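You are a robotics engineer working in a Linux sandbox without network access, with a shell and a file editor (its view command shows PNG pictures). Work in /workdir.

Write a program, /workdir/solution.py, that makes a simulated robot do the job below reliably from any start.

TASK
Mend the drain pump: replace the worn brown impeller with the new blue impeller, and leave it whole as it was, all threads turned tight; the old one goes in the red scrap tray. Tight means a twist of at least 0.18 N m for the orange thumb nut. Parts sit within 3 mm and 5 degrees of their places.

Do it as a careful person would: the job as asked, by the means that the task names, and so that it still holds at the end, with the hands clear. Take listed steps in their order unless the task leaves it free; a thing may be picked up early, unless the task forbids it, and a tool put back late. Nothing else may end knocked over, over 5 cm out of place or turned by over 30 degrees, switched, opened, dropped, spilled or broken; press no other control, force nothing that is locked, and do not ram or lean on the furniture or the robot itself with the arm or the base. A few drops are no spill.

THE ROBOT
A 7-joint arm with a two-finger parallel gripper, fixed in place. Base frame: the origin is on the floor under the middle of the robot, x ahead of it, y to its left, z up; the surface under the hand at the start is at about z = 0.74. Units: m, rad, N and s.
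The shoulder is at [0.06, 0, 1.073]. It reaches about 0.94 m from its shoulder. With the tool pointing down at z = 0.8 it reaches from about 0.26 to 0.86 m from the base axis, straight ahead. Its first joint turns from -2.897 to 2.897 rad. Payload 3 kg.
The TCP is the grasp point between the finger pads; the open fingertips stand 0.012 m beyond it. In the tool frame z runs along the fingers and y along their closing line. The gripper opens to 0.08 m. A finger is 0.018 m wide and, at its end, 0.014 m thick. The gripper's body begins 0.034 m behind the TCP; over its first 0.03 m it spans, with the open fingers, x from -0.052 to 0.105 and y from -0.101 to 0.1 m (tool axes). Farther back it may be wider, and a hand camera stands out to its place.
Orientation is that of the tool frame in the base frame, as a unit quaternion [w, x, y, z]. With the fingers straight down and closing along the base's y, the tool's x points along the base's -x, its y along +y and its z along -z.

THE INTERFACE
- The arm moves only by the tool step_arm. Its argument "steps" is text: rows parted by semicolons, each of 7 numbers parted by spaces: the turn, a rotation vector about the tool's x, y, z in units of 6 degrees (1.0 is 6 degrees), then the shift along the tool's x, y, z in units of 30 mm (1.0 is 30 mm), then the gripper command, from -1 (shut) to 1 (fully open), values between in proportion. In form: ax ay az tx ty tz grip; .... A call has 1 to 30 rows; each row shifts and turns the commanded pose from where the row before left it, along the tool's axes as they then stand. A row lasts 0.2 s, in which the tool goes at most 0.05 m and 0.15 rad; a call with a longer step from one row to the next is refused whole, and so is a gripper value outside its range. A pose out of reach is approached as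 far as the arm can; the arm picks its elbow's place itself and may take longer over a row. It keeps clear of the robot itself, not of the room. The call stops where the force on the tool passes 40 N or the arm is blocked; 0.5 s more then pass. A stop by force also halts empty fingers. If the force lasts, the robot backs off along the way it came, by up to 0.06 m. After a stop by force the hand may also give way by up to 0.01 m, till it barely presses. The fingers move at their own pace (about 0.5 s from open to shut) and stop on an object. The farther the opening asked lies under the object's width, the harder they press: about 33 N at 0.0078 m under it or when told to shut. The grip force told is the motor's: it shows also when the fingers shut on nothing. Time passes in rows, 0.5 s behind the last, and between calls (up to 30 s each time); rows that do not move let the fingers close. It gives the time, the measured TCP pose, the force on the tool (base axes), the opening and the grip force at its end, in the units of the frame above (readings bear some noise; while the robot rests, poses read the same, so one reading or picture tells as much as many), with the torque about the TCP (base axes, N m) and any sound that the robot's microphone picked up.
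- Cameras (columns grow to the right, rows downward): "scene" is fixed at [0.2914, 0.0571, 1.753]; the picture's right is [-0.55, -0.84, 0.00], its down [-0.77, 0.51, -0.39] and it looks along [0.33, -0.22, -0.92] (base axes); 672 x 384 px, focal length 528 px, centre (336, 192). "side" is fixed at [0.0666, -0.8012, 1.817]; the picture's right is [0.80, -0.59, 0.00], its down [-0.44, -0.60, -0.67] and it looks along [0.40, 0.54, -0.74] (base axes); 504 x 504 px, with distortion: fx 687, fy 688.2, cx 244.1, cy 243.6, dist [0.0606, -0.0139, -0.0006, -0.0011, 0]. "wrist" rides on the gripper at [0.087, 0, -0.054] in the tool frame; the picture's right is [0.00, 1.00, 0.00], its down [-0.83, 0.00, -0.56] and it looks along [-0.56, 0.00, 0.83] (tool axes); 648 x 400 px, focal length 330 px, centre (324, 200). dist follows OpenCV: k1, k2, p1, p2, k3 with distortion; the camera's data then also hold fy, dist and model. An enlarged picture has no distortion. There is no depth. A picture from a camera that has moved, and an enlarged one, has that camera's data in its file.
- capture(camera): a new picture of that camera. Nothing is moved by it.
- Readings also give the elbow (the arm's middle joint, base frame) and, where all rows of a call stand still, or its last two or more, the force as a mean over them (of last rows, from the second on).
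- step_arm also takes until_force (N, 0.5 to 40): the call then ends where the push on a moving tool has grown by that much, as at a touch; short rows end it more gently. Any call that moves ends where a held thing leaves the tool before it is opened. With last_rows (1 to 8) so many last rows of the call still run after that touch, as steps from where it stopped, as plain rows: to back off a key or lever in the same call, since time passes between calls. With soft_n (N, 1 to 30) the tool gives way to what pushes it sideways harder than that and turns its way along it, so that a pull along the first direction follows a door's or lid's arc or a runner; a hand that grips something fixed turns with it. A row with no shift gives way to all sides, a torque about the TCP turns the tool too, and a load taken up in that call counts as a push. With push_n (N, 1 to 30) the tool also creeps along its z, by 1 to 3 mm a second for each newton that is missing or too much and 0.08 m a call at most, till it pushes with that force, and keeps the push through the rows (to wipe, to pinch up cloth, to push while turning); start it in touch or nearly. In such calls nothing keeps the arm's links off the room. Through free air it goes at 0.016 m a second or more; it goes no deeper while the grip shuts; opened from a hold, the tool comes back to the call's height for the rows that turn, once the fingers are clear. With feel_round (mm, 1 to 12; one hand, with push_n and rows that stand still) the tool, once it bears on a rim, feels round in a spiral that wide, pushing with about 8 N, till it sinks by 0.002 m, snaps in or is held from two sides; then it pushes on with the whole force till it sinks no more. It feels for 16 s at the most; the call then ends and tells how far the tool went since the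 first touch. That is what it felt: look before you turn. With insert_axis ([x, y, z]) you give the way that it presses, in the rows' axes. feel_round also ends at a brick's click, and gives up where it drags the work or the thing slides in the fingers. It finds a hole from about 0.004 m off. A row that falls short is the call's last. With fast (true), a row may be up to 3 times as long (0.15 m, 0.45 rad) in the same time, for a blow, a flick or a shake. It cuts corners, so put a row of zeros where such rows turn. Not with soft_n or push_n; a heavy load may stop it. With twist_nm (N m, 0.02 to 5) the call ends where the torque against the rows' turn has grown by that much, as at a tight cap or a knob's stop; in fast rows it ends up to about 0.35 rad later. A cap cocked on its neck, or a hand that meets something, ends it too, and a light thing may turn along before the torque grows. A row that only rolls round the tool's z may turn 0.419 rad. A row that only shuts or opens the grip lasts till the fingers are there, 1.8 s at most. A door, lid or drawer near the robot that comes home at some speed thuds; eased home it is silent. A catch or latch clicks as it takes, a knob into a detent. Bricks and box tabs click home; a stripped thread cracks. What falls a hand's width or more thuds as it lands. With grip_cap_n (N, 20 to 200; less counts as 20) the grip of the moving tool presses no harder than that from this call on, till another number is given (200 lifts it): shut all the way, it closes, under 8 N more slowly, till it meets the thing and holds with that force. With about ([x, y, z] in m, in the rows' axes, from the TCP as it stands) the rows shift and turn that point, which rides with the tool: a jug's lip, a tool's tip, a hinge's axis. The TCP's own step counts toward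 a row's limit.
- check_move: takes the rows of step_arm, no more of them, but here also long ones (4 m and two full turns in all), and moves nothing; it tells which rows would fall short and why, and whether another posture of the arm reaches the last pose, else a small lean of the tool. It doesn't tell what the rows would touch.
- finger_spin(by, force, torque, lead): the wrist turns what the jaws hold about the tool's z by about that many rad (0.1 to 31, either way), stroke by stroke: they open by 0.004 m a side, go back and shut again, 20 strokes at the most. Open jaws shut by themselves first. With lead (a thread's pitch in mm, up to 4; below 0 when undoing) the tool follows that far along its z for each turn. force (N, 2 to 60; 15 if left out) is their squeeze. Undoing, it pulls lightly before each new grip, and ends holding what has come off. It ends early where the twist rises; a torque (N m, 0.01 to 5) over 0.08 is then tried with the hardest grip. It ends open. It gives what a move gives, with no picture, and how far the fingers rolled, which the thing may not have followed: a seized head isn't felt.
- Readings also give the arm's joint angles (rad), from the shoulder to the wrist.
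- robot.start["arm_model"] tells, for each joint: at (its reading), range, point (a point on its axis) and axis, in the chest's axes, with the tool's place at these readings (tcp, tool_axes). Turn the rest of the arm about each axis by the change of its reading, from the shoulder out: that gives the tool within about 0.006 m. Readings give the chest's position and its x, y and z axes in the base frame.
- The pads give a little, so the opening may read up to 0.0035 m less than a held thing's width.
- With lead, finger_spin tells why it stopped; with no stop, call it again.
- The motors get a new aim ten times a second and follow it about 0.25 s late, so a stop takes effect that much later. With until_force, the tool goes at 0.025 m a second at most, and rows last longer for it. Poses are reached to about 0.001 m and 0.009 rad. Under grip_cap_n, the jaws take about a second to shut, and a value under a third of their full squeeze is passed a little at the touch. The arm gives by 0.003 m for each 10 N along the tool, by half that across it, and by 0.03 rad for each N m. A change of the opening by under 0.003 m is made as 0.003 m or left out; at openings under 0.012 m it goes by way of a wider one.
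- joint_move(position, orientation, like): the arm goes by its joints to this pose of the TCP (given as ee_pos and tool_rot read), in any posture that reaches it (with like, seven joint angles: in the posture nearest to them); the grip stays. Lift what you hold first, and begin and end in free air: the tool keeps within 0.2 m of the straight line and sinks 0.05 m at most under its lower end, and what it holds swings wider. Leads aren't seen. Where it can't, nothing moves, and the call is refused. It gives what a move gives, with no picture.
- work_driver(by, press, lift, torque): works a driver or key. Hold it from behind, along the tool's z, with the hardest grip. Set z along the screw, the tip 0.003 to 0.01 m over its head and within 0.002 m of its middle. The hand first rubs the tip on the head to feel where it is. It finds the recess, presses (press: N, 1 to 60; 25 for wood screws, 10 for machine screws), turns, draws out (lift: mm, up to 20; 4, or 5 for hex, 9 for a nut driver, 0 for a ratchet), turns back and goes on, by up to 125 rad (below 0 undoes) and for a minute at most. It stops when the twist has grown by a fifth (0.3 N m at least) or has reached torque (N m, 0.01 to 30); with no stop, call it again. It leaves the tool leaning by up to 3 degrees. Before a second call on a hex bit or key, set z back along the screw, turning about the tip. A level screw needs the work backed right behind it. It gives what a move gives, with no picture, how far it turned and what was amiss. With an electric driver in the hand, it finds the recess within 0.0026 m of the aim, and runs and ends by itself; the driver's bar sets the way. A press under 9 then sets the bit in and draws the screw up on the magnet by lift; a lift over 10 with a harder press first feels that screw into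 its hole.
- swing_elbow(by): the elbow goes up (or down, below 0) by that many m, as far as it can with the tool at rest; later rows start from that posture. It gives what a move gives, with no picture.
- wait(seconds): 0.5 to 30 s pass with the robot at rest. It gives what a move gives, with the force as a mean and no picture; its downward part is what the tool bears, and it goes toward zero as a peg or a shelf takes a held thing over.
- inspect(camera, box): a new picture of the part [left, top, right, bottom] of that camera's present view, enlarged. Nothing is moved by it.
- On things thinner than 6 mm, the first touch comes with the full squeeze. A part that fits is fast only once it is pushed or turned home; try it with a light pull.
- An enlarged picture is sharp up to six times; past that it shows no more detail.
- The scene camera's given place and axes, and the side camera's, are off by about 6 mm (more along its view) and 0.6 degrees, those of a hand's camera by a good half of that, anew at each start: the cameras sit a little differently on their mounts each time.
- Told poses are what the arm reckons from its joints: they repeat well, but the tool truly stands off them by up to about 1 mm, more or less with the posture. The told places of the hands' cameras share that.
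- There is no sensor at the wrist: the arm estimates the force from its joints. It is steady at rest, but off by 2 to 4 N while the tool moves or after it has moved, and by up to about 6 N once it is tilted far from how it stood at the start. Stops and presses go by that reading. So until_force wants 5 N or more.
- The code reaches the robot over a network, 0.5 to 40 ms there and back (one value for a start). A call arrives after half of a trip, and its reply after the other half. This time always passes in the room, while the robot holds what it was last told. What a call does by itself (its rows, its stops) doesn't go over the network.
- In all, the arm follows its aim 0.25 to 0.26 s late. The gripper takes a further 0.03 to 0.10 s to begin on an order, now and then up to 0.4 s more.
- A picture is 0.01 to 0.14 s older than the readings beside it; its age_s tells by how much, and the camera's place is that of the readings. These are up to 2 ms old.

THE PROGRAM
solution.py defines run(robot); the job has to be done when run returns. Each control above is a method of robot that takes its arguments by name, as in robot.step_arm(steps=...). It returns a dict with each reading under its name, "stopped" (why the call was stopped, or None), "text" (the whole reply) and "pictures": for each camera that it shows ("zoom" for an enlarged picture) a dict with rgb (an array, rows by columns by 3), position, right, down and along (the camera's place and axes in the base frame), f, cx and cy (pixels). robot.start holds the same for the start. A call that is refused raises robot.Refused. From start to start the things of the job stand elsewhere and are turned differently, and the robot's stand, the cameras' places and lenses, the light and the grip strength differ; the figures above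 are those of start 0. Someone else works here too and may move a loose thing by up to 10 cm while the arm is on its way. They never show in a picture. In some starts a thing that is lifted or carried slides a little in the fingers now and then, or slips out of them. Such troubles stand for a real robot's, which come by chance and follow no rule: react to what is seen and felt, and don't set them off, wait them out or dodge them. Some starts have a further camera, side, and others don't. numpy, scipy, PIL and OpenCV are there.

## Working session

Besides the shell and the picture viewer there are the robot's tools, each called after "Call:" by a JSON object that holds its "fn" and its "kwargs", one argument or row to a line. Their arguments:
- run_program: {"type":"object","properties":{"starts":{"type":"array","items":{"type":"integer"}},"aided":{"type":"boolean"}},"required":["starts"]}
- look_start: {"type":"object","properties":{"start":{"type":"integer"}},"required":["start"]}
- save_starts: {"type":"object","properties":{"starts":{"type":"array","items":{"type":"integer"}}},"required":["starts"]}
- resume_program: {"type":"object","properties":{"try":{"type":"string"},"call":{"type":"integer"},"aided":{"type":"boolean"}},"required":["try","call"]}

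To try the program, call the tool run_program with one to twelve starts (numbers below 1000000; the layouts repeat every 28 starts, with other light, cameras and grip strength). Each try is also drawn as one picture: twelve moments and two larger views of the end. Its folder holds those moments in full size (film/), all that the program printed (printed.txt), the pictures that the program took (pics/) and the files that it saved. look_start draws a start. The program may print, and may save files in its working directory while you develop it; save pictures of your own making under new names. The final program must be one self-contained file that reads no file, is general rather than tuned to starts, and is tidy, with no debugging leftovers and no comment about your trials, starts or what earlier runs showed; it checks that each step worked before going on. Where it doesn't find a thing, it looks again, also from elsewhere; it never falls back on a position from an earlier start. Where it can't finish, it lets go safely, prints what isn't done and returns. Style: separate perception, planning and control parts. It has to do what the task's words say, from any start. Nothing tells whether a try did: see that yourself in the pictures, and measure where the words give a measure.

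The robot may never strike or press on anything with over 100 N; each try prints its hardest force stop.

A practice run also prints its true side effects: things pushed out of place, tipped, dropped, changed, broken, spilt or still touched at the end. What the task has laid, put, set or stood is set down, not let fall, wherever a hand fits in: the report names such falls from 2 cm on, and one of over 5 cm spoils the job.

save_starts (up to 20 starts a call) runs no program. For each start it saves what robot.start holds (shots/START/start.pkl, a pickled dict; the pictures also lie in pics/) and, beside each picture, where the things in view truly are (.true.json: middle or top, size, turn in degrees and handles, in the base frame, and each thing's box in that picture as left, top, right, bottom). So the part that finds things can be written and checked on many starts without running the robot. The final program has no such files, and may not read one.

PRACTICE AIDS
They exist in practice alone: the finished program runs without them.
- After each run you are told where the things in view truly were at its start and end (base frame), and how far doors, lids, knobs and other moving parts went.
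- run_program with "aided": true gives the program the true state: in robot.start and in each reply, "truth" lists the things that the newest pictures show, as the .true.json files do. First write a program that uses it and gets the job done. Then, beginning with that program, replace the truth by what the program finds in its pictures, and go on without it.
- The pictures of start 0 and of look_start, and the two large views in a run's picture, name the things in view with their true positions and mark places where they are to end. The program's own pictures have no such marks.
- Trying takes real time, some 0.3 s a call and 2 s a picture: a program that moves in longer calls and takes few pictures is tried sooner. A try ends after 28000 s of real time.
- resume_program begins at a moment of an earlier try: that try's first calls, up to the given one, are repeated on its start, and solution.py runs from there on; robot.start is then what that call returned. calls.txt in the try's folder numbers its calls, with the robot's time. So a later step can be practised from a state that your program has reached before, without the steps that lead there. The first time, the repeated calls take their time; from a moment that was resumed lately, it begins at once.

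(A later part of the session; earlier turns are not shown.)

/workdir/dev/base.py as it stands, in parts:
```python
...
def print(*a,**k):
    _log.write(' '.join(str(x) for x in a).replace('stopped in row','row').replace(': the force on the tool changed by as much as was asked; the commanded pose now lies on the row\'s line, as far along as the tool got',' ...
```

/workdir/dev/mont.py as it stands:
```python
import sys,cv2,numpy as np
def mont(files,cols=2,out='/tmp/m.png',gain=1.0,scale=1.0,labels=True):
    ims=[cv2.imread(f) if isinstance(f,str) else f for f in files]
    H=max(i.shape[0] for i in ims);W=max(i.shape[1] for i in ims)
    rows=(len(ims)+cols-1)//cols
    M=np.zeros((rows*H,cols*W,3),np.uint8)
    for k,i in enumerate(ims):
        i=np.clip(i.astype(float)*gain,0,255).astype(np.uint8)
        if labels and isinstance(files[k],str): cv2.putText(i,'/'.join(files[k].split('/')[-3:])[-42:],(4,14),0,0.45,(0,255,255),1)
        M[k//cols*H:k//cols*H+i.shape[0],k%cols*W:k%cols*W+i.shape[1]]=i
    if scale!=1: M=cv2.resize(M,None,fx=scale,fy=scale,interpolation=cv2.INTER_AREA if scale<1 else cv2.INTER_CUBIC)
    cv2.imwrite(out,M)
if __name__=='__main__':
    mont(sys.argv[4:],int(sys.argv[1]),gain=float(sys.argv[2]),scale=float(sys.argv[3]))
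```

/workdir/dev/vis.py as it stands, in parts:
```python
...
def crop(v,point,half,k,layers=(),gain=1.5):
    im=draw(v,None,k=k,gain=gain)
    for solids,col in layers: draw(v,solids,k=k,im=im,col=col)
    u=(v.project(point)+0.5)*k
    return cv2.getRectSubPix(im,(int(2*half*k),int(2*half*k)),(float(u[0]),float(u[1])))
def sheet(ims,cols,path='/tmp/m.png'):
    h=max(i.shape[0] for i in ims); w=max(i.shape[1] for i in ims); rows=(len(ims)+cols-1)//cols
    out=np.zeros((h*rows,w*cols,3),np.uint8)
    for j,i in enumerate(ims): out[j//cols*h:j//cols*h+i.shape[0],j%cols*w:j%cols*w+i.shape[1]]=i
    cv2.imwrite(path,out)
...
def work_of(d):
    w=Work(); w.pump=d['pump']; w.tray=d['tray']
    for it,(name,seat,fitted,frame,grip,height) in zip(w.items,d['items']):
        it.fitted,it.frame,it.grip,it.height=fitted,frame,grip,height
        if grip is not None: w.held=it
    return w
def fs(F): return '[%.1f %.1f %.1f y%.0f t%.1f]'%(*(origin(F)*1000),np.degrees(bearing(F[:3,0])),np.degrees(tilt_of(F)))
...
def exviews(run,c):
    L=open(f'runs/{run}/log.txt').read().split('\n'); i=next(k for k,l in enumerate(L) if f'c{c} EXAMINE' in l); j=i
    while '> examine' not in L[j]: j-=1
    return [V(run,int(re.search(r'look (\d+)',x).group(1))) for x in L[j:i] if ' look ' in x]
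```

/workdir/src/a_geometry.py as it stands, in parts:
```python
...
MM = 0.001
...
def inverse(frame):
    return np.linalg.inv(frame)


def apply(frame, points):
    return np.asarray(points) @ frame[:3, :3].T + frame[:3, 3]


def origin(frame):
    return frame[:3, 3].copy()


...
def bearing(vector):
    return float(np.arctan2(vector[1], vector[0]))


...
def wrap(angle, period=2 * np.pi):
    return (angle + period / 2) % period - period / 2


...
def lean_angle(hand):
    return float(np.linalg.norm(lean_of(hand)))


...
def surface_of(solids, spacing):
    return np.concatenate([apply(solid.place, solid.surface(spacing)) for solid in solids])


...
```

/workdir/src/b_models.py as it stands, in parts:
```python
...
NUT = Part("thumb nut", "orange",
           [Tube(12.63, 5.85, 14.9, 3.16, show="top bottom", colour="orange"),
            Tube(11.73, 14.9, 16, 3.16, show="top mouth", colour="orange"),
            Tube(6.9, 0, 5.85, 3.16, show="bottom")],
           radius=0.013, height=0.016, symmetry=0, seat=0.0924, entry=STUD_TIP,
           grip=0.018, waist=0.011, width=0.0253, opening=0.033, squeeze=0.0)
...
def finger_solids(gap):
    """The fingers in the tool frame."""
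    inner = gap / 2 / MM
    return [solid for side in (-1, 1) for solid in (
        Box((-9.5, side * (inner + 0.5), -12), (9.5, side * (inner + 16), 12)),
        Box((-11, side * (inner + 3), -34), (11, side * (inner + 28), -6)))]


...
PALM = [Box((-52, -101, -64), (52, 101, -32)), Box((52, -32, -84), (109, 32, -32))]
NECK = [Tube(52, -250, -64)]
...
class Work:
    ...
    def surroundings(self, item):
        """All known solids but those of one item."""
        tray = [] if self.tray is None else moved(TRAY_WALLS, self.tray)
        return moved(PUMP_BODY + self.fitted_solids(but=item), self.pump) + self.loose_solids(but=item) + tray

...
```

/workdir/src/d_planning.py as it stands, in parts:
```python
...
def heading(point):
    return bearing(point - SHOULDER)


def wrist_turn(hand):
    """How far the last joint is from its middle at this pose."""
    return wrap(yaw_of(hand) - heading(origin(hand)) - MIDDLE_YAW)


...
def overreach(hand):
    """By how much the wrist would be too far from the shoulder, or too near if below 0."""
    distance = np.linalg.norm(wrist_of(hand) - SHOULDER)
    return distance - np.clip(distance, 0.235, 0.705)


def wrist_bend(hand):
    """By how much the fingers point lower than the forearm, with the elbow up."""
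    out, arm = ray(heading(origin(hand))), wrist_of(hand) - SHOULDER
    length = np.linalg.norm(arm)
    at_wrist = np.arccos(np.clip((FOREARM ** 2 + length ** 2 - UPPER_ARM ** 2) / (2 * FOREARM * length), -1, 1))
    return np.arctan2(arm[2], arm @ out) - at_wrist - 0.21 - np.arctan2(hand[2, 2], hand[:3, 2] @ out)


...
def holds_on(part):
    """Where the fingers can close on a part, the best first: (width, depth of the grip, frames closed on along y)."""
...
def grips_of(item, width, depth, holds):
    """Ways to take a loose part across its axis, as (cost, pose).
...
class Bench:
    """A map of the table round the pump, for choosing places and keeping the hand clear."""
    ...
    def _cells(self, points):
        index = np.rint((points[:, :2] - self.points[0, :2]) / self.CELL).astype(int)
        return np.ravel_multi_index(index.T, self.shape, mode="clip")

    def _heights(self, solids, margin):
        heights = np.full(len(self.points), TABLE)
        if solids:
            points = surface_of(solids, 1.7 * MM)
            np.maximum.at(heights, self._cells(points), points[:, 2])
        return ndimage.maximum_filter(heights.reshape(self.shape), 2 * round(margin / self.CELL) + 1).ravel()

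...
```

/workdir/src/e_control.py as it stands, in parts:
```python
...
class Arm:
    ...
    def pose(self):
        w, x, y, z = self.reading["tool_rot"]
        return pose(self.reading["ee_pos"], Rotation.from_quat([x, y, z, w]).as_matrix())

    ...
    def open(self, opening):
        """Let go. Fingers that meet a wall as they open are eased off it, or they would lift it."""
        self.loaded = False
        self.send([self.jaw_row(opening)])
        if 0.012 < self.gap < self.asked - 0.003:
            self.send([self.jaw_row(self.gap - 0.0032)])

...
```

```bash
cd /workdir && cat src/b_models.py && cat dev/vis.py && grep -n -B25 -A22 '997.8 c619 !!' runs/032_start66/log.txt | cut -c1-220
```

```text
# =============================================================================
# Models
# =============================================================================

STUD_ANGLES = np.radians([90, 210, 330])
STUD_CIRCLE = 52 * MM
STUD_TIP = 101 * MM
EAR_WIDTH = 21 * MM
PUMP_TOP = 125 * MM
TRAY_FLOOR, TRAY_HEIGHT = 4 * MM, 31 * MM
SUPPORTS = np.array([0, TRAY_FLOOR, 8 * MM])     # heights of the table, a tray's floor and the base plate
TRAY_INSIDE = np.array([128, 108]) * MM

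PUMP_BODY = [
    Box((-80, -65, 0), (80, 65, 8), "top"),                         # base plate
    Box((-17.4, -55.4, 10), (17.4, -30, 39), "top"),                # coil
    Box((-14, -52, 38), (14, -36, 39), colour="red"),
    Box((-24, -29, 8), (24, 24, 38)),                               # motor
    Tube(34, 50, 56.6, show="bottom"),                              # flange
    Tube(30.9, 56.6, 78.4, 25.2, show="top mouth sides"),           # housing
    Box((25, -11, 54), (78, 11, 76)),                               # outlet
] + around([
    Tube(4.9, 8, 50, x=52, show="sides"),                           # leg
    Tube(7.5, 50, 87, x=52),                                        # post
    Tube(2.7, 87, 101, x=52, show="top sides"),                     # stud
    Box((28, -2, 52), (46, 2, 72)),                                 # web
], STUD_ANGLES)

TRAY_WALLS = around([Box((64, -57, -4), (67, 57, 27)), Box((-67, 54, -4), (67, 57, 27))], [0, np.pi])


@dataclass(frozen=True, eq=False)
class Part:
    """A kind of loose part. Its frame is at the middle of its foot, with z along its axis."""
    name: str
    colour: str
    solids: list
    radius: float
    height: float
    symmetry: int       # it looks the same so many times in a turn; 0 if it is round
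    seat: float         # height of its foot above the table when it is fitted
    entry: float        # height at which its foot meets the pump when it is lowered
    grip: float         # height of the TCP above its foot
    waist: float        # height of the middle of the cylinder by which it is gripped
    width: float        # of that cylinder
    opening: float      # of the jaws round it
    squeeze: float      # opening asked for to hold it
    give: float = 0.0   # how much narrower it may be in the jaws

    @property
    def middle(self):
        return 0.45 * self.height * UP

    @property
    def core(self):
        """The solids that are round about its axis."""
        return [solid for solid in self.solids if isinstance(solid, Tube) and not origin(solid.place).any()]


def impeller(name, colour):
    solids = [Tube(22, 0, 2.5, show="top bottom", colour=colour),
              Tube(7, 2.5, 33.7, show="top sides", colour=colour)]
    solids += around([Box((6, -1.25, 2.5), (21.5, 1.25, 12.3), "top")], np.arange(4) * np.pi / 2)
    return Part(name, colour, solids, radius=0.022, height=0.034, symmetry=4, seat=0.0575, entry=0.079,
                grip=0.0355, waist=0.027, width=0.014, opening=0.026, squeeze=0.0)


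WORN = impeller("worn impeller", "brown")
SPARE = impeller("new impeller", "blue")
RING = Part("seal ring", "black",
            [Tube(28.8, 6, 15, 14.9, show="top bottom sides mouth", colour="black"),
             Tube(24.3, 0, 6, 14.9, show="bottom outlet", colour="black")],
            radius=0.029, height=0.015, symmetry=0, seat=0.072, entry=0.079,
            grip=0.0205, waist=0.0105, width=0.0576, opening=0.070, squeeze=0.042, give=0.016)
COVER = Part("cover", "grey",
             [Tube(33, 0, 5, 10.25, show="top bottom", colour="grey"),
              Tube(14, 5, 38, 10.25, show="top sides mouth", colour="grey")]
             + around([Tube(10.5, 0, 5, 3.7, x=52, show="top bottom mouth outlet", colour="grey"),
                       Box((30, -8, 0), (46, 8, 5), "top")], STUD_ANGLES),
             radius=0.063, height=0.038, symmetry=3, seat=0.087, entry=STUD_TIP,
             grip=0.026, waist=0.026, width=0.028, opening=0.045, squeeze=0.0, give=0.007)
NUT = Part("thumb nut", "orange",
           [Tube(12.63, 5.85, 14.9, 3.16, show="top bottom", colour="orange"),
            Tube(11.73, 14.9, 16, 3.16, show="top mouth", colour="orange"),
            Tube(6.9, 0, 5.85, 3.16, show="bottom")],
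           radius=0.013, height=0.016, symmetry=0, seat=0.0924, entry=STUD_TIP,
           grip=0.018, waist=0.011, width=0.0253, opening=0.033, squeeze=0.0)

THREAD_PITCH = 1 * MM
THREAD_LENGTH = 6 * MM      # a nut that is off its thread stands so high on the stud's plain end


def finger_solids(gap):
    """The fingers in the tool frame."""
    inner = gap / 2 / MM
    return [solid for side in (-1, 1) for solid in (
        Box((-9.5, side * (inner + 0.5), -12), (9.5, side * (inner + 16), 12)),
        Box((-11, side * (inner + 3), -34), (11, side * (inner + 28), -6)))]


FINGERTIP = 12 * MM     # beyond the TCP
PALM = [Box((-52, -101, -64), (52, 101, -32)), Box((52, -32, -84), (109, 32, -32))]
NECK = [Tube(52, -250, -64)]


@dataclass(eq=False)
class Item:
    """One loose part and what is known of it."""
    part: Part
    seat: np.ndarray            # its place in the pump's frame
    fitted: bool = True
    height: float = 0.0         # above its seat, while it is fitted
    frame: np.ndarray = None    # where it was last seen; None if it has to be sought
    near: np.ndarray = None     # where it went missing
    grip: np.ndarray = None     # its place in the tool frame when it was last held

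    @property
    def name(self):
        return self.part.name

    @property
    def middle(self):
        return apply(self.frame, self.part.middle)

    def solids(self, frame=None):
        return moved(self.part.solids, self.frame if frame is None else frame)


class Work:
    """What is known of the things on the table."""

    def __init__(self):
        self.nuts = [Item(NUT, pose(STUD_CIRCLE * ray(angle) + NUT.seat * UP)) for angle in STUD_ANGLES]
        self.cover, self.ring, self.worn = (Item(part, pose(part.seat * UP)) for part in (COVER, RING, WORN))
        self.spare = Item(SPARE, pose(SPARE.seat * UP), fitted=False)
        self.items = self.nuts + [self.cover, self.ring, self.worn, self.spare]
        self.pump = self.tray = self.held = None

    def seat(self, item):
        return self.pump @ item.seat

    def fitted_solids(self, parts=(NUT, COVER, RING, WORN, SPARE), but=None):
        """The fitted parts of these kinds, in the pump's frame."""
        return [solid for item in self.items if item.fitted and item.part in parts and item is not but
                for solid in item.solids(shifted(item.seat, item.height * UP))]

    def pump_model(self):
        return PUMP_BODY + self.fitted_solids((NUT, COVER, RING))

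    def loose(self, but=None):
        return [item for item in self.items
                if not item.fitted and item.frame is not None and item not in (but, self.held)]

    def loose_solids(self, but=None):
        return [solid for item in self.loose(but) for solid in item.solids()]

    def load_solids(self, hand):
        return self.held.solids(hand @ self.held.grip) if self.held else []

    def surroundings(self, item):
        """All known solids but those of one item."""
        tray = [] if self.tray is None else moved(TRAY_WALLS, self.tray)
        return moved(PUMP_BODY + self.fitted_solids(but=item), self.pump) + self.loose_solids(but=item) + tray

    def twins(self, item):
        """Middles of the other items of the same kind."""
        return [apply(self.seat(other), other.part.middle) if other.fitted else other.middle for other in self.items
                if other.part is item.part and other is not item and (other.fitted or other.frame is not None)]

    def lose(self, item, near):
        item.fitted, item.frame, item.near = False, None, near
        if self.held is item:
            self.held = None

    def in_tray(self, item):
        x, y, z = apply(inverse(self.tray), item.middle)
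        return bool(np.all(np.abs([x, y]) < TRAY_INSIDE / 2 - 0.012) and z < 0.022)


import pickle,json,glob,sys,time
sys.path.insert(0,'/workdir/dev')
for _f in sorted(glob.glob('/workdir/src/[a-f]_*.py')): exec(compile(open(_f).read(),_f,'exec'))
from mont import mont
np.set_printoptions(precision=2,suppress=True,linewidth=200)
def load(f,C=np.eye(4),wood=USUAL_WOOD):
    p=pickle.load(open('/workdir/runs/'+f+'.pkl','rb')); v=View(p,C,wood); v.pic=p
    if 'rot' in p:
        q=p['rot']; v.hand=pose(p['ee'],Rotation.from_quat([*q[1:],q[0]]).as_matrix()); v.fingers=moved(finger_solids(p['gap']),v.hand)
    return v
def tru(v,name): return sorted([t for t in v.pic['truth'] if name in t['name'] and 'centre' in t],key=lambda t:np.linalg.norm(np.array(t['centre'])-v.pic['ee']))
def draw(view,solids,blockers=(),k=1,gain=1.4,im=None,col=(0,255,0)):
    if im is None: im=cv2.resize(np.clip(view.rgb[:,:,::-1]*gain,0,255).astype(np.uint8),None,fx=k,fy=k,interpolation=cv2.INTER_CUBIC)
    if solids:
        P,_=outline(view,solids,list(blockers),0.002)
        for u in (view.project(P)+0.5)*k-0.5: cv2.circle(im,(int(u[0]*16),int(u[1]*16)),12,col,-1,cv2.LINE_AA,4)
    return im
def items0(): return [new_item(RING),new_item(COVER)]+[new_item(NUT,a) for a in STUD_ANGLES]
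def model_of(items): return PUMP_BODY+[s for i in items for s in i.solids(i.seat)]

_VC={}
def views_of(run):
    if run not in _VC: _VC[run]={d['n']:d for d in pickle.load(open('/workdir/runs/%s/views.pkl'%run,'rb'))}
    return _VC[run]
def V(run,n):
    d=views_of(run)[n]; rgb=cv2.imread('/workdir/runs/%s/v%d.jpg'%(run,n))[:,:,::-1]
    T=d['told']; pic=dict(right=T[:3,0],down=T[:3,1],along=T[:3,2],position=T[:3,3],f=d['f'],cx=d['centre'][0]+.5,cy=d['centre'][1]+.5,rgb=rgb)
    v=View(pic,inverse(T)@d['frame'],d['wood']); v.d=d; v.hand=d['hand']; v.gap=d['gap']; v.fingers=moved(finger_solids(d['gap']),d['hand']); v.n=n
    return v
def crop(v,point,half,k,layers=(),gain=1.5):
    im=draw(v,None,k=k,gain=gain)
    for solids,col in layers: draw(v,solids,k=k,im=im,col=col)
    u=(v.project(point)+0.5)*k
    return cv2.getRectSubPix(im,(int(2*half*k),int(2*half*k)),(float(u[0]),float(u[1])))
def sheet(ims,cols,path='/tmp/m.png'):
    h=max(i.shape[0] for i in ims); w=max(i.shape[1] for i in ims); rows=(len(ims)+cols-1)//cols
    out=np.zeros((h*rows,w*cols,3),np.uint8)
    for j,i in enumerate(ims): out[j//cols*h:j//cols*h+i.shape[0],j%cols*w:j%cols*w+i.shape[1]]=i
    cv2.imwrite(path,out)
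def label(im,t): cv2.putText(im,str(t),(4,16),0,0.5,(0,255,255),1,cv2.LINE_AA); return im

def work_of(d):
    w=Work(); w.pump=d['pump']; w.tray=d['tray']
    for it,(name,seat,fitted,frame,grip,height) in zip(w.items,d['items']):
        it.fitted,it.frame,it.grip,it.height=fitted,frame,grip,height
        if grip is not None: w.held=it
    return w
def fs(F): return '[%.1f %.1f %.1f y%.0f t%.1f]'%(*(origin(F)*1000),np.degrees(bearing(F[:3,0])),np.degrees(tilt_of(F)))
import re
def exviews(run,c):
    L=open(f'runs/{run}/log.txt').read().split('\n'); i=next(k for k,l in enumerate(L) if f'c{c} EXAMINE' in l); j=i
    while '> examine' not in L[j]: j-=1
    return [V(run,int(re.search(r'look (\d+)',x).group(1))) for x in L[j:i] if ' look ' in x]
821- 979.0 c601     arm 5  [0.0287, 0.4162, 0.9146] F [1.3, 0.7, -0.1] Mz -0.17 gap 0.0333 0.1 q7 -0.693 el 0.02 
822- 979.7 c602     arm 1  [0.0279, 0.4169, 0.9156] F [0.7, -0.2, -0.5] Mz -0.12 gap 0.0333 0.1 q7 -0.691 el 0.02 
823- 979.7 c603    look 603 f1091
824- 979.7 c603     track 3 [28.0 416.2 740.0 y-19.9 t0.0] e0.95 c0.97 0.1s
825- 979.7 c603    PLAN 0.041 ('at', array([0.028 , 0.4162, 0.758 ]), 'lean 0 wrist -0.2 cost 0') 0.1s
826- 981.0 c604     arm 1  [0.028, 0.4169, 0.9156] F [0.8, -0.3, -0.5] Mz -0.14 gap 0.0412 0.0 q7 -0.691 el 0.02 
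827- 982.6 c605     arm 5  [0.0272, 0.4159, 0.7856] F [0.1, 0.5, -0.3] Mz -0.03 gap 0.0412 0.1 q7 -0.4 el -0.03 
828- 983.3 c606     arm 1 {'until_force': 8} [0.0281, 0.4165, 0.7868] F [0.6, 0.8, -0.7] Mz -0.06 gap 0.0412 0.1 q7 -0.403 el -0.03 
829- 985.5 c607     arm 8 {'until_force': 8} [0.0287, 0.4161, 0.7578] F [2.2, 0.2, -1.3] Mz -0.07 gap 0.0412 0.1 q7 -0.356 el -0.03 
830- 985.5 c608    look 608 f330
831- 985.5 c608     track 3 [27.7 416.7 740.0 y-19.9 t0.0] e0.98 c1.00 0.1s
832- 985.5 c608     track 3 [27.7 416.7 740.0 y-19.9 t0.0] e0.98 c1.00 0.1s
833- 986.9 c609     arm 3  [0.0274, 0.4164, 0.7579] F [1.2, 0.2, -0.2] Mz -0.1 gap 0.0412 0.0 q7 -0.346 el -0.03 
834- 988.0 c610     arm 3  [0.0282, 0.4171, 0.7581] F [0.5, 1.5, -0.2] Mz -0.06 gap 0.0412 0.0 q7 -0.333 el -0.03 
835- 989.2 c611     arm 3  [0.0275, 0.4164, 0.7578] F [0.2, -0.2, 0.4] Mz -0.04 gap 0.0412 0.1 q7 -0.346 el -0.03 
836- 990.3 c612     arm 3  [0.0274, 0.4165, 0.7579] F [0.0, 0.8, -0.4] Mz -0.17 gap 0.0412 0.0 q7 -0.346 el -0.03 
837- 990.3 c612 > lift thumb nut
838- 991.3 c613     arm 1 {'grip_cap_n': 200} [0.0273, 0.4164, 0.758] F [0.0, 0.8, -0.4] Mz -0.17 gap 0.0245 44.5 q7 -0.346 el -0.03 
839- 992.8 c614     arm 5 {'until_force': 7} [0.0276, 0.4165, 0.766] F [0.5, 0.3, -1.1] Mz -0.26 gap 0.0245 43.7 q7 -0.358 el -0.03 
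840- 993.5 c615     arm 1  [0.0273, 0.4161, 0.7861] F [0.4, 0.3, -0.2] Mz -0.1 gap 0.0245 44.0 q7 -0.393 el -0.03 
841- 995.1 c616     arm 5  [0.0264, 0.4163, 0.915] F [0.3, 0.6, -0.9] Mz -0.13 gap 0.0245 44.4 q7 -0.684 el 0.02 
842- 995.1 c617    look 617 f330
843- 995.1 c617    LOAD thumb nut True [0.03 0.04 0.18] tilt [0.  0.4] 
844- 996.8 c618     arm 5  [0.133, 0.5155, 0.9152] F [0.1, -0.4, -1.2] Mz -0.1 gap 0.0 22.3 q7 -0.173 el -0.02 STOP stopped in row 5: the held thing left the tool; the commanded pose is  heard: thud
845- 997.8 c619     arm wait {'seconds': 0.5} [0.1329, 0.5156, 0.9153] F [-0.6, -0.9, -0.6] Mz -0.11 gap 0.0 22.9 q7 -0.175 el -0.02 
846: 997.8 c619 !! SETBACK in insert the load slipped out of the fingers []
847- 997.8 c619 > back_off thumb nut
848- 998.8 c620     arm 1  [0.1329, 0.5156, 0.9152] F [-0.6, -0.9, -0.6] Mz -0.11 gap 0.015 0.1 q7 -0.175 el -0.02 
849- 998.8 c620 > screw_on thumb nut
850- 998.8 c620 > locate thumb nut
851- 998.8 c620 > examine thumb nut
852-1000.5 c621     arm 6  [0.133, 0.5151, 1.0795] F [-0.2, -0.5, -0.5] Mz -0.05 gap 0.015 0.0 q7 -0.264 el 0.01 
853-1003.5 c622     arm 12  [0.071, 0.5141, 1.0801] F [-0.6, -0.3, -0.2] Mz -0.11 gap 0.015 0.2 q7 1.475 el 0.02 
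854-1004.3 c623     arm 1  [0.0713, 0.5143, 1.08] F [-0.1, 0.2, 0.1] Mz -0.08 gap 0.015 0.1 q7 1.461 el 0.02 
855-1004.3 c624    look 624 f543
856-1007.1 c625     arm 11  [0.124, 0.4549, 1.0801] F [0.3, 1.1, 0.2] Mz -0.13 gap 0.015 0.1 q7 -0.077 el 0.02 
857-1007.8 c626     arm 1  [0.1245, 0.4539, 1.0801] F [0.4, 1.0, -0.7] Mz -0.13 gap 0.015 0.2 q7 -0.065 el 0.03 
858-1007.8 c627    look 627 f543
859-1010.6 c628     arm 11  [0.1935, 0.5026, 1.0798] F [-0.1, 0.9, 0.1] Mz -0.09 gap 0.015 0.1 q7 -1.63 el 0.00 
860-1011.3 c629     arm 1  [0.1932, 0.5021, 1.0799] F [0.6, 1.1, 0.4] Mz -0.02 gap 0.015 0.1 q7 -1.625 el 0.00 
861-1011.3 c630    look 630 f543
862-1014.1 c631     arm 11  [0.1496, 0.5759, 1.0808] F [0.2, 0.3, -0.3] Mz -0.16 gap 0.015 0.0 q7 -3.0 el -0.01 
863-1015.0 c632     arm 1  [0.1503, 0.574, 1.0789] F [1.7, 0.1, -0.2] Mz -0.08 gap 0.015 0.1 q7 -2.998 el -0.01 
864-1015.0 c633    look 633 f541
865-1015.0 c633     in_any_pose thumb nut [108.1 491.8 749.0 y0.1 t0.6] e0.82 c0.70 7.4s
866-1015.0 c633 EXAMINE thumb nut True [108.1 491.8 748.0 y0.1 t0.0] []
867-1015.0 c633 > insert thumb nut
868-1015.0 c633 > hold_straight thumb nut
```

```bash
cd /workdir && cat src/a_geometry.py
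```

```text
"""Replace the impeller of a drain pump.

The pump is taken apart (three thumb nuts, cover, seal ring, worn impeller) and
put together again round the new impeller. Every part is found by fitting a
model of its edges to pictures of the hand camera, both where it lies and in the
fingers, and every step is checked before the next one begins.

Sections: geometry, models, perception, planning, control, the job.
Units are m, rad, N and s; poses are 4 x 4 matrices in the base frame.
"""
import copy
from contextlib import suppress
from dataclasses import dataclass
from functools import cached_property
from typing import NamedTuple

import cv2
import numpy as np
from scipy import ndimage
from scipy.spatial.transform import Rotation

MM = 0.001
X, Y, UP = np.eye(3)
TABLE = 0.74


# =============================================================================
# Geometry
# =============================================================================

def turn(rotvec):
    return Rotation.from_rotvec(rotvec).as_matrix()


def rotvec_of(matrix):
    return Rotation.from_matrix(matrix).as_rotvec()


def pose(position=(0, 0, 0), rotation=None):
    result = np.eye(4)
    result[:3, 3] = position
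    if rotation is not None:
        result[:3, :3] = rotation
    return result


def spin(yaw):
    return pose(rotation=turn(yaw * UP))


def inverse(frame):
    return np.linalg.inv(frame)


def apply(frame, points):
    return np.asarray(points) @ frame[:3, :3].T + frame[:3, 3]


def origin(frame):
    return frame[:3, 3].copy()


def shifted(frame, shift):
    return pose(shift) @ frame


def turned(frame, rotvec, about):
    return pose(about, turn(rotvec)) @ pose(-about) @ frame


def at_height(point, height):
    return np.array([point[0], point[1], height])


def ray(angle):
    return np.array([np.cos(angle), np.sin(angle), 0.0])


def bearing(vector):
    return float(np.arctan2(vector[1], vector[0]))


def tilt_of(frame):
    return float(np.arccos(np.clip(frame[2, 2], -1, 1)))


def unit(vector):
    return vector / (np.linalg.norm(vector, axis=-1, keepdims=True) + 1e-12)


def wrap(angle, period=2 * np.pi):
    return (angle + period / 2) % period - period / 2


def flat_distance(a, b):
    return float(np.hypot(a[0] - b[0], a[1] - b[1]))


def lattice(*axes):
    return np.stack(np.meshgrid(*axes, indexing="ij"), -1).reshape(-1, len(axes))


def spread(low, high, step):
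    return np.linspace(low, high, int(np.ceil((high - low) / step - 1e-6)) + 1)


def hand_pose(position, yaw, lean=(0, 0, 0)):
    """Fingers down with the camera looking towards yaw, then leant by a level rotation vector."""
    return pose(position, turn(lean) @ turn(yaw * UP) @ np.diag([-1.0, 1.0, -1.0]))


def lean_of(hand):
    axis = np.cross(-UP, hand[:3, 2])
    return unit(axis) * np.arctan2(np.linalg.norm(axis), -hand[2, 2])


def lean_angle(hand):
    return float(np.linalg.norm(lean_of(hand)))


def yaw_of(hand):
    return bearing(turn(-lean_of(hand)) @ -hand[:3, 0])


def gap_between(a, b):
    """How far two poses are apart, as the distance of points 4 cm from their origins."""
    step = inverse(a) @ b
    return np.linalg.norm(np.r_[origin(step), 0.04 * rotvec_of(step[:3, :3])])


def _slab(start, step, low, high):
    step = np.where(np.abs(step) < 1e-12, 1e-12, step)
    a, b = (low - start) / step, (high - start) / step
    return np.minimum(a, b), np.maximum(a, b)


def _line(a, b, spacing):
    count = max(2, int(np.linalg.norm(b - a) / spacing))
    share = (np.arange(count)[:, None] + 0.5) / count
    return a + share * (b - a), np.tile(unit(b - a), (count, 1))


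def _circle(radius, height, spacing):
    angle = np.linspace(0, 2 * np.pi, max(12, int(2 * np.pi * radius / spacing)), endpoint=False)
    cos, sin = np.cos(angle), np.sin(angle)
    return np.c_[radius * cos, radius * sin, height + 0 * cos], np.c_[-sin, cos, 0 * cos]


class Solid:
    """A piece of a model. 'show' names those of its edges that pictures can be matched to."""

    SKIN = 0.2 * MM     # solids are shrunk by this much so as not to hide their own edges

    def __init__(self, show, colour):
        self.place, self.show, self.colour = np.eye(4), show.split(), colour


class Tube(Solid):
    """An upright cylinder, with or without a bore. Sizes are given in mm."""

    def __init__(self, radius, low, high, bore=0.0, x=0.0, show="top bottom sides", colour=None):
        super().__init__(show, colour)
        self.radius, self.low, self.high, self.bore = np.array([radius, low, high, bore]) * MM
        self.place = pose(x * MM * X)

    def edges(self, eye, spacing):
        for name, radius, height in (("top", self.radius, self.high), ("bottom", self.radius, self.low),
                                     ("mouth", self.bore, self.high), ("outlet", self.bore, self.low)):
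            if name in self.show:
                yield _circle(radius, height, spacing)
        distance = np.hypot(*eye[:2])
        if "sides" in self.show and distance > 1.5 * self.radius:
            for sign in (-1, 1):
                foot = self.radius * ray(bearing(eye) + sign * np.arccos(self.radius / distance))
                yield _line(foot + self.low * UP, foot + self.high * UP, spacing)

    def surface(self, spacing):
        radii = spread(self.bore, self.radius, spacing)
        heights = spread(self.low - self.SKIN, self.high + self.SKIN, spacing)
        circles = [(radius, height) for radius in (radii[1:] + radii[:-1]) / 2 for height in heights[[0, -1]]]
        circles += [(self.radius, height) for height in (heights[1:] + heights[:-1]) / 2]
        return np.concatenate([_circle(radius, height, spacing)[0] for radius, height in circles])

    @staticmethod
    def _chord(points, step, radius):
        a = np.sum(step[:, :2] ** 2, 1) + 1e-15
        b = np.sum(points[:, :2] * step[:, :2], 1)
        root = np.sqrt(np.maximum(b * b - a * (np.sum(points[:, :2] ** 2, 1) - radius ** 2), 0))
        return (-b - root) / a, (-b + root) / a

    def hides(self, points, eye):
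        step = eye - points
        enter, leave = _slab(points[:, 2], step[:, 2], self.low - self.SKIN / 4, self.high + self.SKIN / 4)
        near, far = self._chord(points, step, self.radius - self.SKIN)
        enter, leave = np.maximum(np.maximum(enter, near), 0), np.minimum(np.minimum(leave, far), 1)
        blocked = leave > enter
        if self.bore:
            near, far = self._chord(points, step, self.bore + self.SKIN)
            blocked &= (near > enter) | (far < leave)
        return blocked


class Box(Solid):
    """A box between two corners, given in mm."""

    def __init__(self, low, high, show="", colour=None):
        super().__init__(show, colour)
        self.low, self.high = np.minimum(low, high) * MM, np.maximum(low, high) * MM

    def edges(self, eye, spacing):
        (x0, y0, z0), (x1, y1, z1) = self.low, self.high
        corners = [(x0, y0), (x1, y0), (x1, y1), (x0, y1)]
        for name, height in (("top", z1), ("bottom", z0)):
            if name in self.show:
                for a, b in zip(corners, corners[1:] + corners[:1]):
                    yield _line(at_height(a, height), at_height(b, height), 1.5 * spacing)

    def surface(self, spacing):
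        low, high = self.low - self.SKIN, self.high + self.SKIN
        points = lattice(*[spread(a, b, spacing) for a, b in zip(low, high)])
        return points[np.any(np.isclose(points, low) | np.isclose(points, high), 1)]

    def hides(self, points, eye):
        skin = self.SKIN * np.array([1, 1, -0.25])
        enter, leave = _slab(points, eye - points, self.low + skin, self.high - skin)
        return np.minimum(leave.min(1), 1) > np.maximum(enter.max(1), 0)


def moved(solids, frame):
    copies = [copy.copy(solid) for solid in solids]
    for solid in copies:
        solid.place = frame @ solid.place
    return copies


def around(solids, angles):
    return [solid for angle in angles for solid in moved(solids, spin(angle))]


def surface_of(solids, spacing):
    return np.concatenate([apply(solid.place, solid.surface(spacing)) for solid in solids])


def hidden_by(solids, points, eye):
    """Which of the points the solids hide from the eye. A seam between two solids counts as hidden."""
    hidden = np.zeros(len(points), bool)
    for solid in solids:
        back = inverse(solid.place)
        hidden |= solid.hides(apply(back, points), apply(back, eye))
    return hidden
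```

```bash
cd /workdir && cat > /tmp/a.py <<'E'
exec(open('/workdir/dev/vis.py').read())
vs=exviews('032_start66',633)
w=work_of(vs[-1].d)
p=np.array([.1081,.4918,.748])
print('nut in pump frame',apply(inverse(w.pump),p)*1000, fs(w.pump))
ims=[crop(v,p,110,2.2) for v in vs]
vs=exviews('032_start64',427)
w=work_of(vs[-1].d)
p=np.array([.1483,.7243,.7486])
print('ring in pump frame',apply(inverse(w.pump),p)*1000, fs(w.pump))
ims+=[crop(v,p,110,2.2) for v in vs]
sheet(ims,4)
E
python3 /tmp/a.py; grep -E 'PLAN|!!|^ *[0-9.]+ c[0-9]+ >' runs/032_start64/log.txt | sed -n '/c413/,/c540/p' | cut -c1-160 | head -90
```

```text
nut in pump frame [ 50.9  -60.07   7.98] [128.0 568.0 740.0 y-55 t0.0]
ring in pump frame [-47.58  67.17   8.61] [228.1 704.2 740.0 y41 t0.0]
 669.1 c413 !! SETBACK in insert the load slipped out of the fingers []
 669.1 c413 > back_off seal ring
 669.9 c414 > fit seal ring
 669.9 c414 > locate seal ring
 669.9 c414 > examine seal ring
 687.0 c427 > insert seal ring
 687.0 c427 > hold_straight seal ring
 687.0 c427 > pick_up seal ring
 687.0 c427 > reach_loose seal ring
 687.0 c427    PLAN 0.074 None 0.2s
 687.0 c427    PLAN 0.066 None 0.2s
 687.0 c427 !! SETBACK in reach_loose there is no way to take the seal ring []
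 687.0 c427 > back_off 
 698.9 c428 > fit seal ring
 698.9 c428 > locate seal ring
 698.9 c428 > examine seal ring
 717.5 c441 > insert seal ring
 717.5 c441 > hold_straight seal ring
 717.5 c441 > pick_up seal ring
 717.5 c441 > reach_loose seal ring
 717.5 c441    PLAN 0.074 None 0.3s
 717.5 c441    PLAN 0.066 None 0.3s
 717.5 c441 !! SETBACK in reach_loose there is no way to take the seal ring []
 717.5 c441 > back_off 
 730.7 c442 > fit seal ring
 730.7 c442 > locate seal ring
 730.7 c442 > examine seal ring
 749.8 c455 > insert seal ring
 749.8 c455 > hold_straight seal ring
 749.8 c455 > pick_up seal ring
 749.8 c455 > reach_loose seal ring
 749.8 c455    PLAN 0.074 None 0.2s
 749.8 c455    PLAN 0.066 None 0.2s
 749.8 c455 !! SETBACK in reach_loose there is no way to take the seal ring []
 749.8 c455 > back_off 
 761.9 c456 > fit seal ring
 761.9 c456 > locate seal ring
 761.9 c456 > examine seal ring
 780.7 c469 > insert seal ring
 780.7 c469 > hold_straight seal ring
 780.7 c469 > pick_up seal ring
 780.7 c469 > reach_loose seal ring
 780.7 c469    PLAN 0.074 None 0.3s
 780.7 c469    PLAN 0.066 ('at', array([0.1414, 0.7304, 0.7704]), 'lean 25 wrist -2.2 cost 163') 0.2s
 802.7 c475    PLAN 0.074 None 0.2s
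 802.7 c475    PLAN 0.066 None 0.2s
 802.7 c475 !! SETBACK in reach_loose there is no way to take the seal ring []
 802.7 c475 > back_off 
 804.4 c476 > fit seal ring
 804.4 c476 > locate seal ring
 804.4 c476 > examine seal ring
 818.4 c489 > insert seal ring
 818.4 c489 > hold_straight seal ring
 818.4 c489 > pick_up seal ring
 818.4 c489 > reach_loose seal ring
 818.4 c489    PLAN 0.074 ('at', array([0.1415, 0.7306, 0.7702]), 'lean 24 wrist -2.2 cost 162') 0.2s
 839.6 c495    PLAN 0.074 ('at', array([0.1416, 0.7302, 0.7702]), 'lean 24 wrist -2.2 cost 162') 0.2s
 856.9 c507 > lift seal ring
 862.0 c512 > park seal ring
 862.0 c512 > set_down seal ring
 862.0 c513    PLAN 0.07 ('at', array([0.0445, 0.6551, 0.7649]), 'lean 6 wrist -0.1 cost 2') 0.1s
 877.3 c523 > pick_up seal ring
 877.3 c523 > reach_loose seal ring
 877.3 c523    PLAN 0.074 ('at', array([0.0449, 0.6551, 0.7605]), 'lean 0 wrist -0.1 cost 0') 0.2s
 880.4 c527    PLAN 0.074 ('at', array([0.045 , 0.6549, 0.7605]), 'lean 0 wrist -0.1 cost 0') 0.1s
 889.5 c535 > lift seal ring
 908.0 c554 > fit cover
 908.0 c554 > insert cover
 908.0 c554 > hold_straight cover
 908.0 c554 > pick_up cover
 908.0 c554 > reach_loose cover
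 908.0 c554    PLAN 0.044 ('at', array([0.3535, 0.5482, 0.766 ]), 'lean 0 wrist -0.5 cost 0') 0.1s
 911.3 c557    PLAN 0.044 ('at', array([0.3532, 0.5479, 0.766 ]), 'lean 0 wrist -0.5 cost 0') 0.1s
 922.1 c566 > lift cover
 940.1 c584 > screw_on thumb nut
 940.1 c584 > insert thumb nut
 940.1 c584 > hold_straight thumb nut
 940.1 c584 > pick_up thumb nut
 940.1 c584 > reach_loose thumb nut
 940.1 c584    PLAN 0.041 ('at', array([0.1535, 0.5397, 0.758 ]), 'lean 0 wrist -0.4 cost 0') 0.1s
 943.8 c587    PLAN 0.041 ('at', array([0.1534, 0.5396, 0.758 ]), 'lean 0 wrist -0.4 cost 0') 0.1s
 954.0 c596 > lift thumb nut
 974.1 c614 > reach_fitted thumb nut
1082.0 c666 > screw_on thumb nut
1082.0 c666 > insert thumb nut
1082.0 c666 > hold_straight thumb nut
1082.0 c666 > pick_up thumb nut
1082.0 c666 > reach_loose thumb nut
1082.0 c666    PLAN 0.041 ('at', array([0.2339, 0.5231, 0.758 ]), 'lean 0 wrist -0.4 cost 0') 0.1s
1084.8 c669    PLAN 0.041 ('at', array([0.2333, 0.523 , 0.758 ]), 'lean 0 wrist -0.5 cost 0') 0.1s
```

View /tmp/m.png

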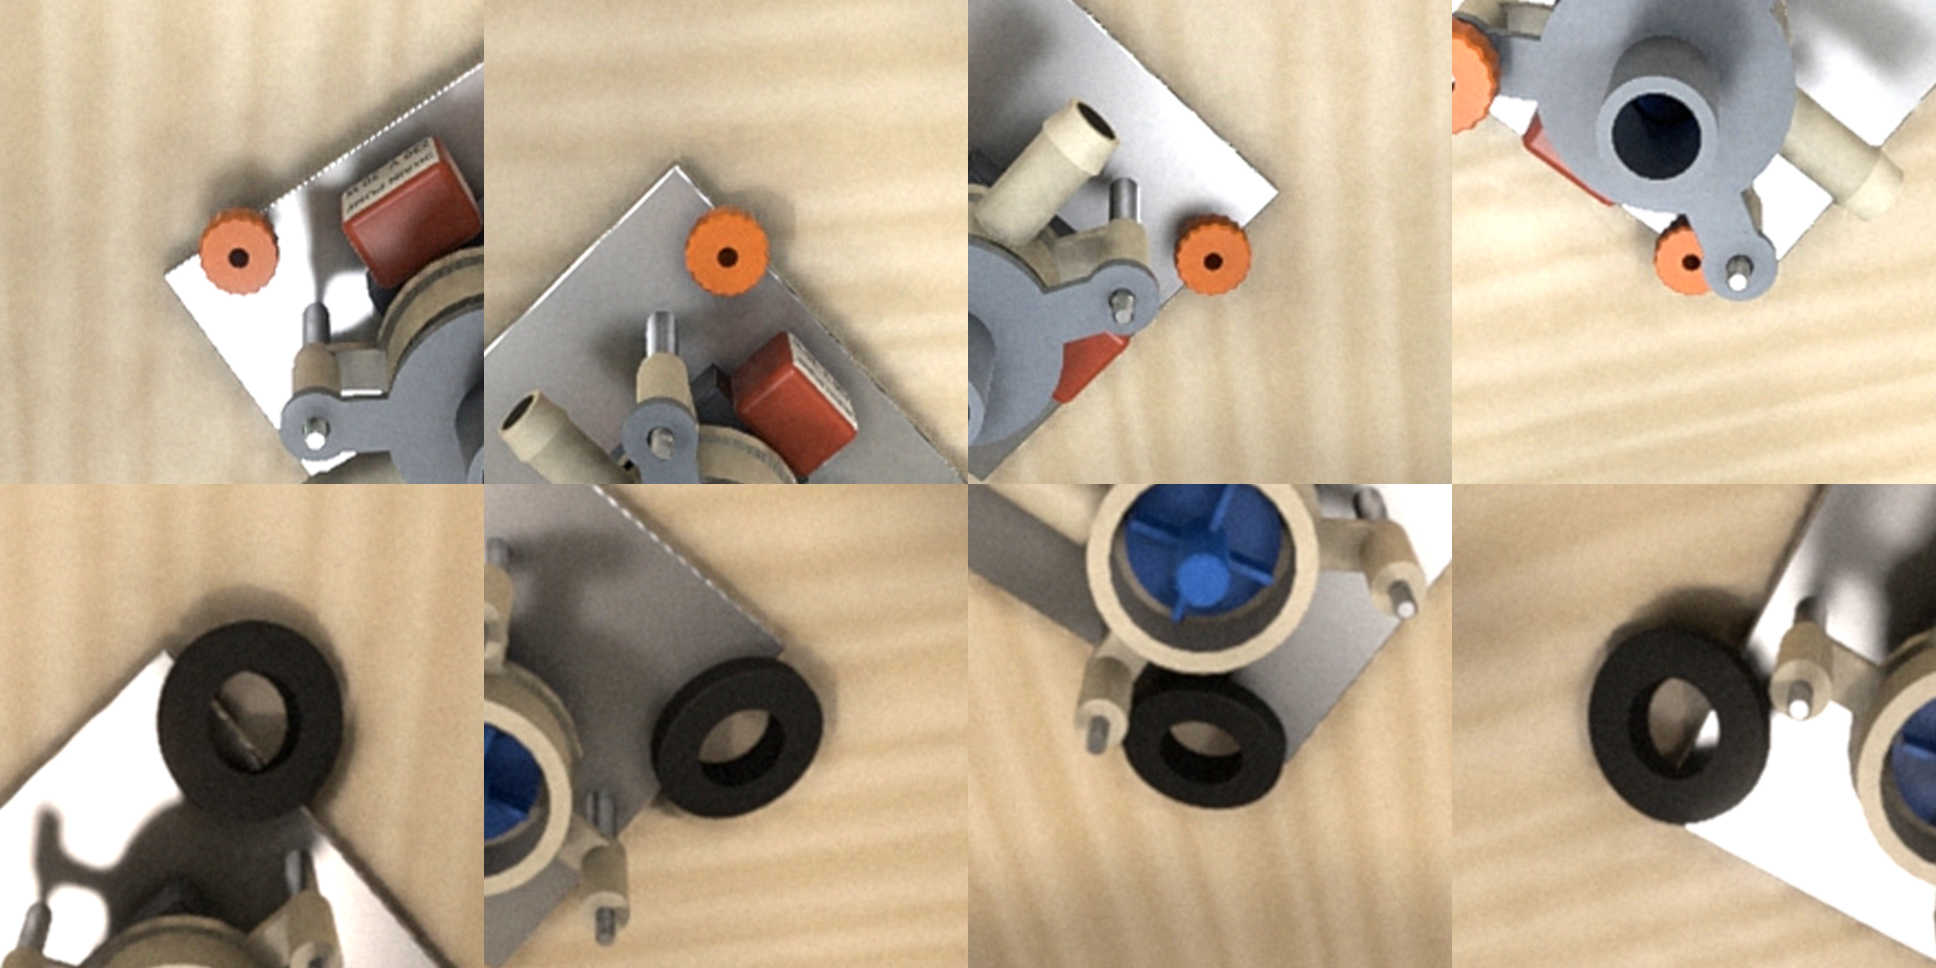

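```bash
cd /workdir && cat > /tmp/a.py <<'E'
exec(open('/workdir/dev/vis.py').read())
vs=exviews('032_start66',633)
w=work_of(vs[-1].d)
it=[n for n in w.nuts if not n.fitted][0]; it.frame=pose((.1081,.4918,.748))
b=Bench(origin(w.pump)); b.bare[:]=True
obst=w.surroundings(it); close=b._heights(obst,2.5*MM)
for opening in (0.041,0.033):
  shape = np.r_[surface_of(PALM, 6 * MM), surface_of(finger_solids(opening), 4 * MM), surface_of(NECK, 0.012)]
  for width,depth,holds in holds_on(NUT):
    R=[]
    for cost,hand in grips_of(it,width,depth,holds):
        P=apply(hand,shape); c=(P[:,2]-close[b._cells(P)]).min()
        R.append((c*1000,np.degrees(lean_angle(hand)),np.degrees(wrap(bearing(hand[:3,2])-heading(origin(hand)))),overreach(hand),wrist_turn(hand),wrist_bend(hand),hand[2,3]))
    R=np.array(R); R=R[np.argsort(-R[:,0])]; print(R[:25])
E
python3 /tmp/a.py
```

```text
[[  5.63  42.   -24.87   0.     1.92  -0.83   0.77]
 [  5.63  42.   -35.04   0.     1.74  -0.74   0.77]
 [  4.78  48.   -35.11   0.     1.74  -0.9    0.77]
 [  4.78  48.   -24.92   0.     1.92  -0.99   0.77]
 [  4.78  48.   -14.72   0.     2.1   -1.05   0.77]
 [  4.78  48.    -4.51   0.     2.28  -1.08   0.77]
 [  4.78  48.     5.71   0.     2.46  -1.08   0.77]
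 [  3.69  54.   -24.97   0.     1.92  -1.15   0.77]
 [  3.69  54.    15.95   0.     2.63  -1.2    0.77]
 [  3.69  54.    -4.52   0.     2.28  -1.24   0.77]
 [  3.69  54.   -14.75   0.     2.1   -1.21   0.77]
 [  3.69  54.   -35.17   0.     1.74  -1.05   0.77]
 [  3.69  54.     5.72   0.     2.46  -1.23   0.77]
 [  2.43  48.    -4.48   0.     2.28  -1.08   0.77]
 [  2.43  48.   -34.93   0.     1.75  -0.9    0.77]
 [  2.43  48.   -14.64   0.     2.1   -1.05   0.77]
 [  2.43  48.   -24.79   0.     1.92  -0.99   0.77]
 [  1.84  42.   -14.69   0.     2.1   -0.89   0.77]
 [  1.84  42.    -4.5    0.     2.28  -0.91   0.77]
 [  1.64  48.     5.68   0.     2.46  -1.07   0.77]
 [  1.63  54.   -14.66   0.     2.1   -1.2    0.77]
 [  1.63  54.    -4.49   0.     2.28  -1.23   0.77]
 [  1.63  54.   -34.98   0.     1.75  -1.05   0.77]
 [  1.63  54.   -24.83   0.     1.92  -1.14   0.77]
 [  1.63  54.     5.68   0.     2.46  -1.23   0.77]]
[[  5.63  42.   -24.87   0.     1.92  -0.83   0.77]
 [  5.63  42.   -35.04   0.     1.74  -0.74   0.77]
 [  4.78  48.   -24.92   0.     1.92  -0.99   0.77]
 [  4.78  48.   -14.72   0.     2.1   -1.05   0.77]
 [  4.78  48.     5.71   0.     2.46  -1.08   0.77]
 [  4.78  48.   -35.11   0.     1.74  -0.9    0.77]
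 [  4.78  48.    -4.51   0.     2.28  -1.08   0.77]
 [  3.69  54.   -14.75   0.     2.1   -1.21   0.77]
 [  3.69  54.   -35.17   0.     1.74  -1.05   0.77]
 [  3.69  54.    15.95   0.     2.63  -1.2    0.77]
 [  3.69  54.    -4.52   0.     2.28  -1.24   0.77]
 [  3.69  54.     5.72   0.     2.46  -1.23   0.77]
 [  3.69  54.   -24.97   0.     1.92  -1.15   0.77]
 [  2.43  48.   -34.93   0.     1.75  -0.9    0.77]
 [  2.43  48.   -24.79   0.     1.92  -0.99   0.77]
 [  2.43  48.   -14.64   0.     2.1   -1.05   0.77]
 [  2.43  48.    -4.48   0.     2.28  -1.08   0.77]
 [  1.84  42.   -14.69   0.     2.1   -0.89   0.77]
 [  1.84  42.    -4.5    0.     2.28  -0.91   0.77]
 [  1.64  48.     5.68   0.     2.46  -1.07   0.77]
 [  1.63  54.   -34.98   0.     1.75  -1.05   0.77]
 [  1.63  54.    -4.49   0.     2.28  -1.23   0.77]
 [  1.63  54.     5.68   0.     2.46  -1.23   0.77]
 [  1.63  54.   -14.66   0.     2.1   -1.2    0.77]
 [  1.63  54.   -24.83   0.     1.92  -1.14   0.77]]
```

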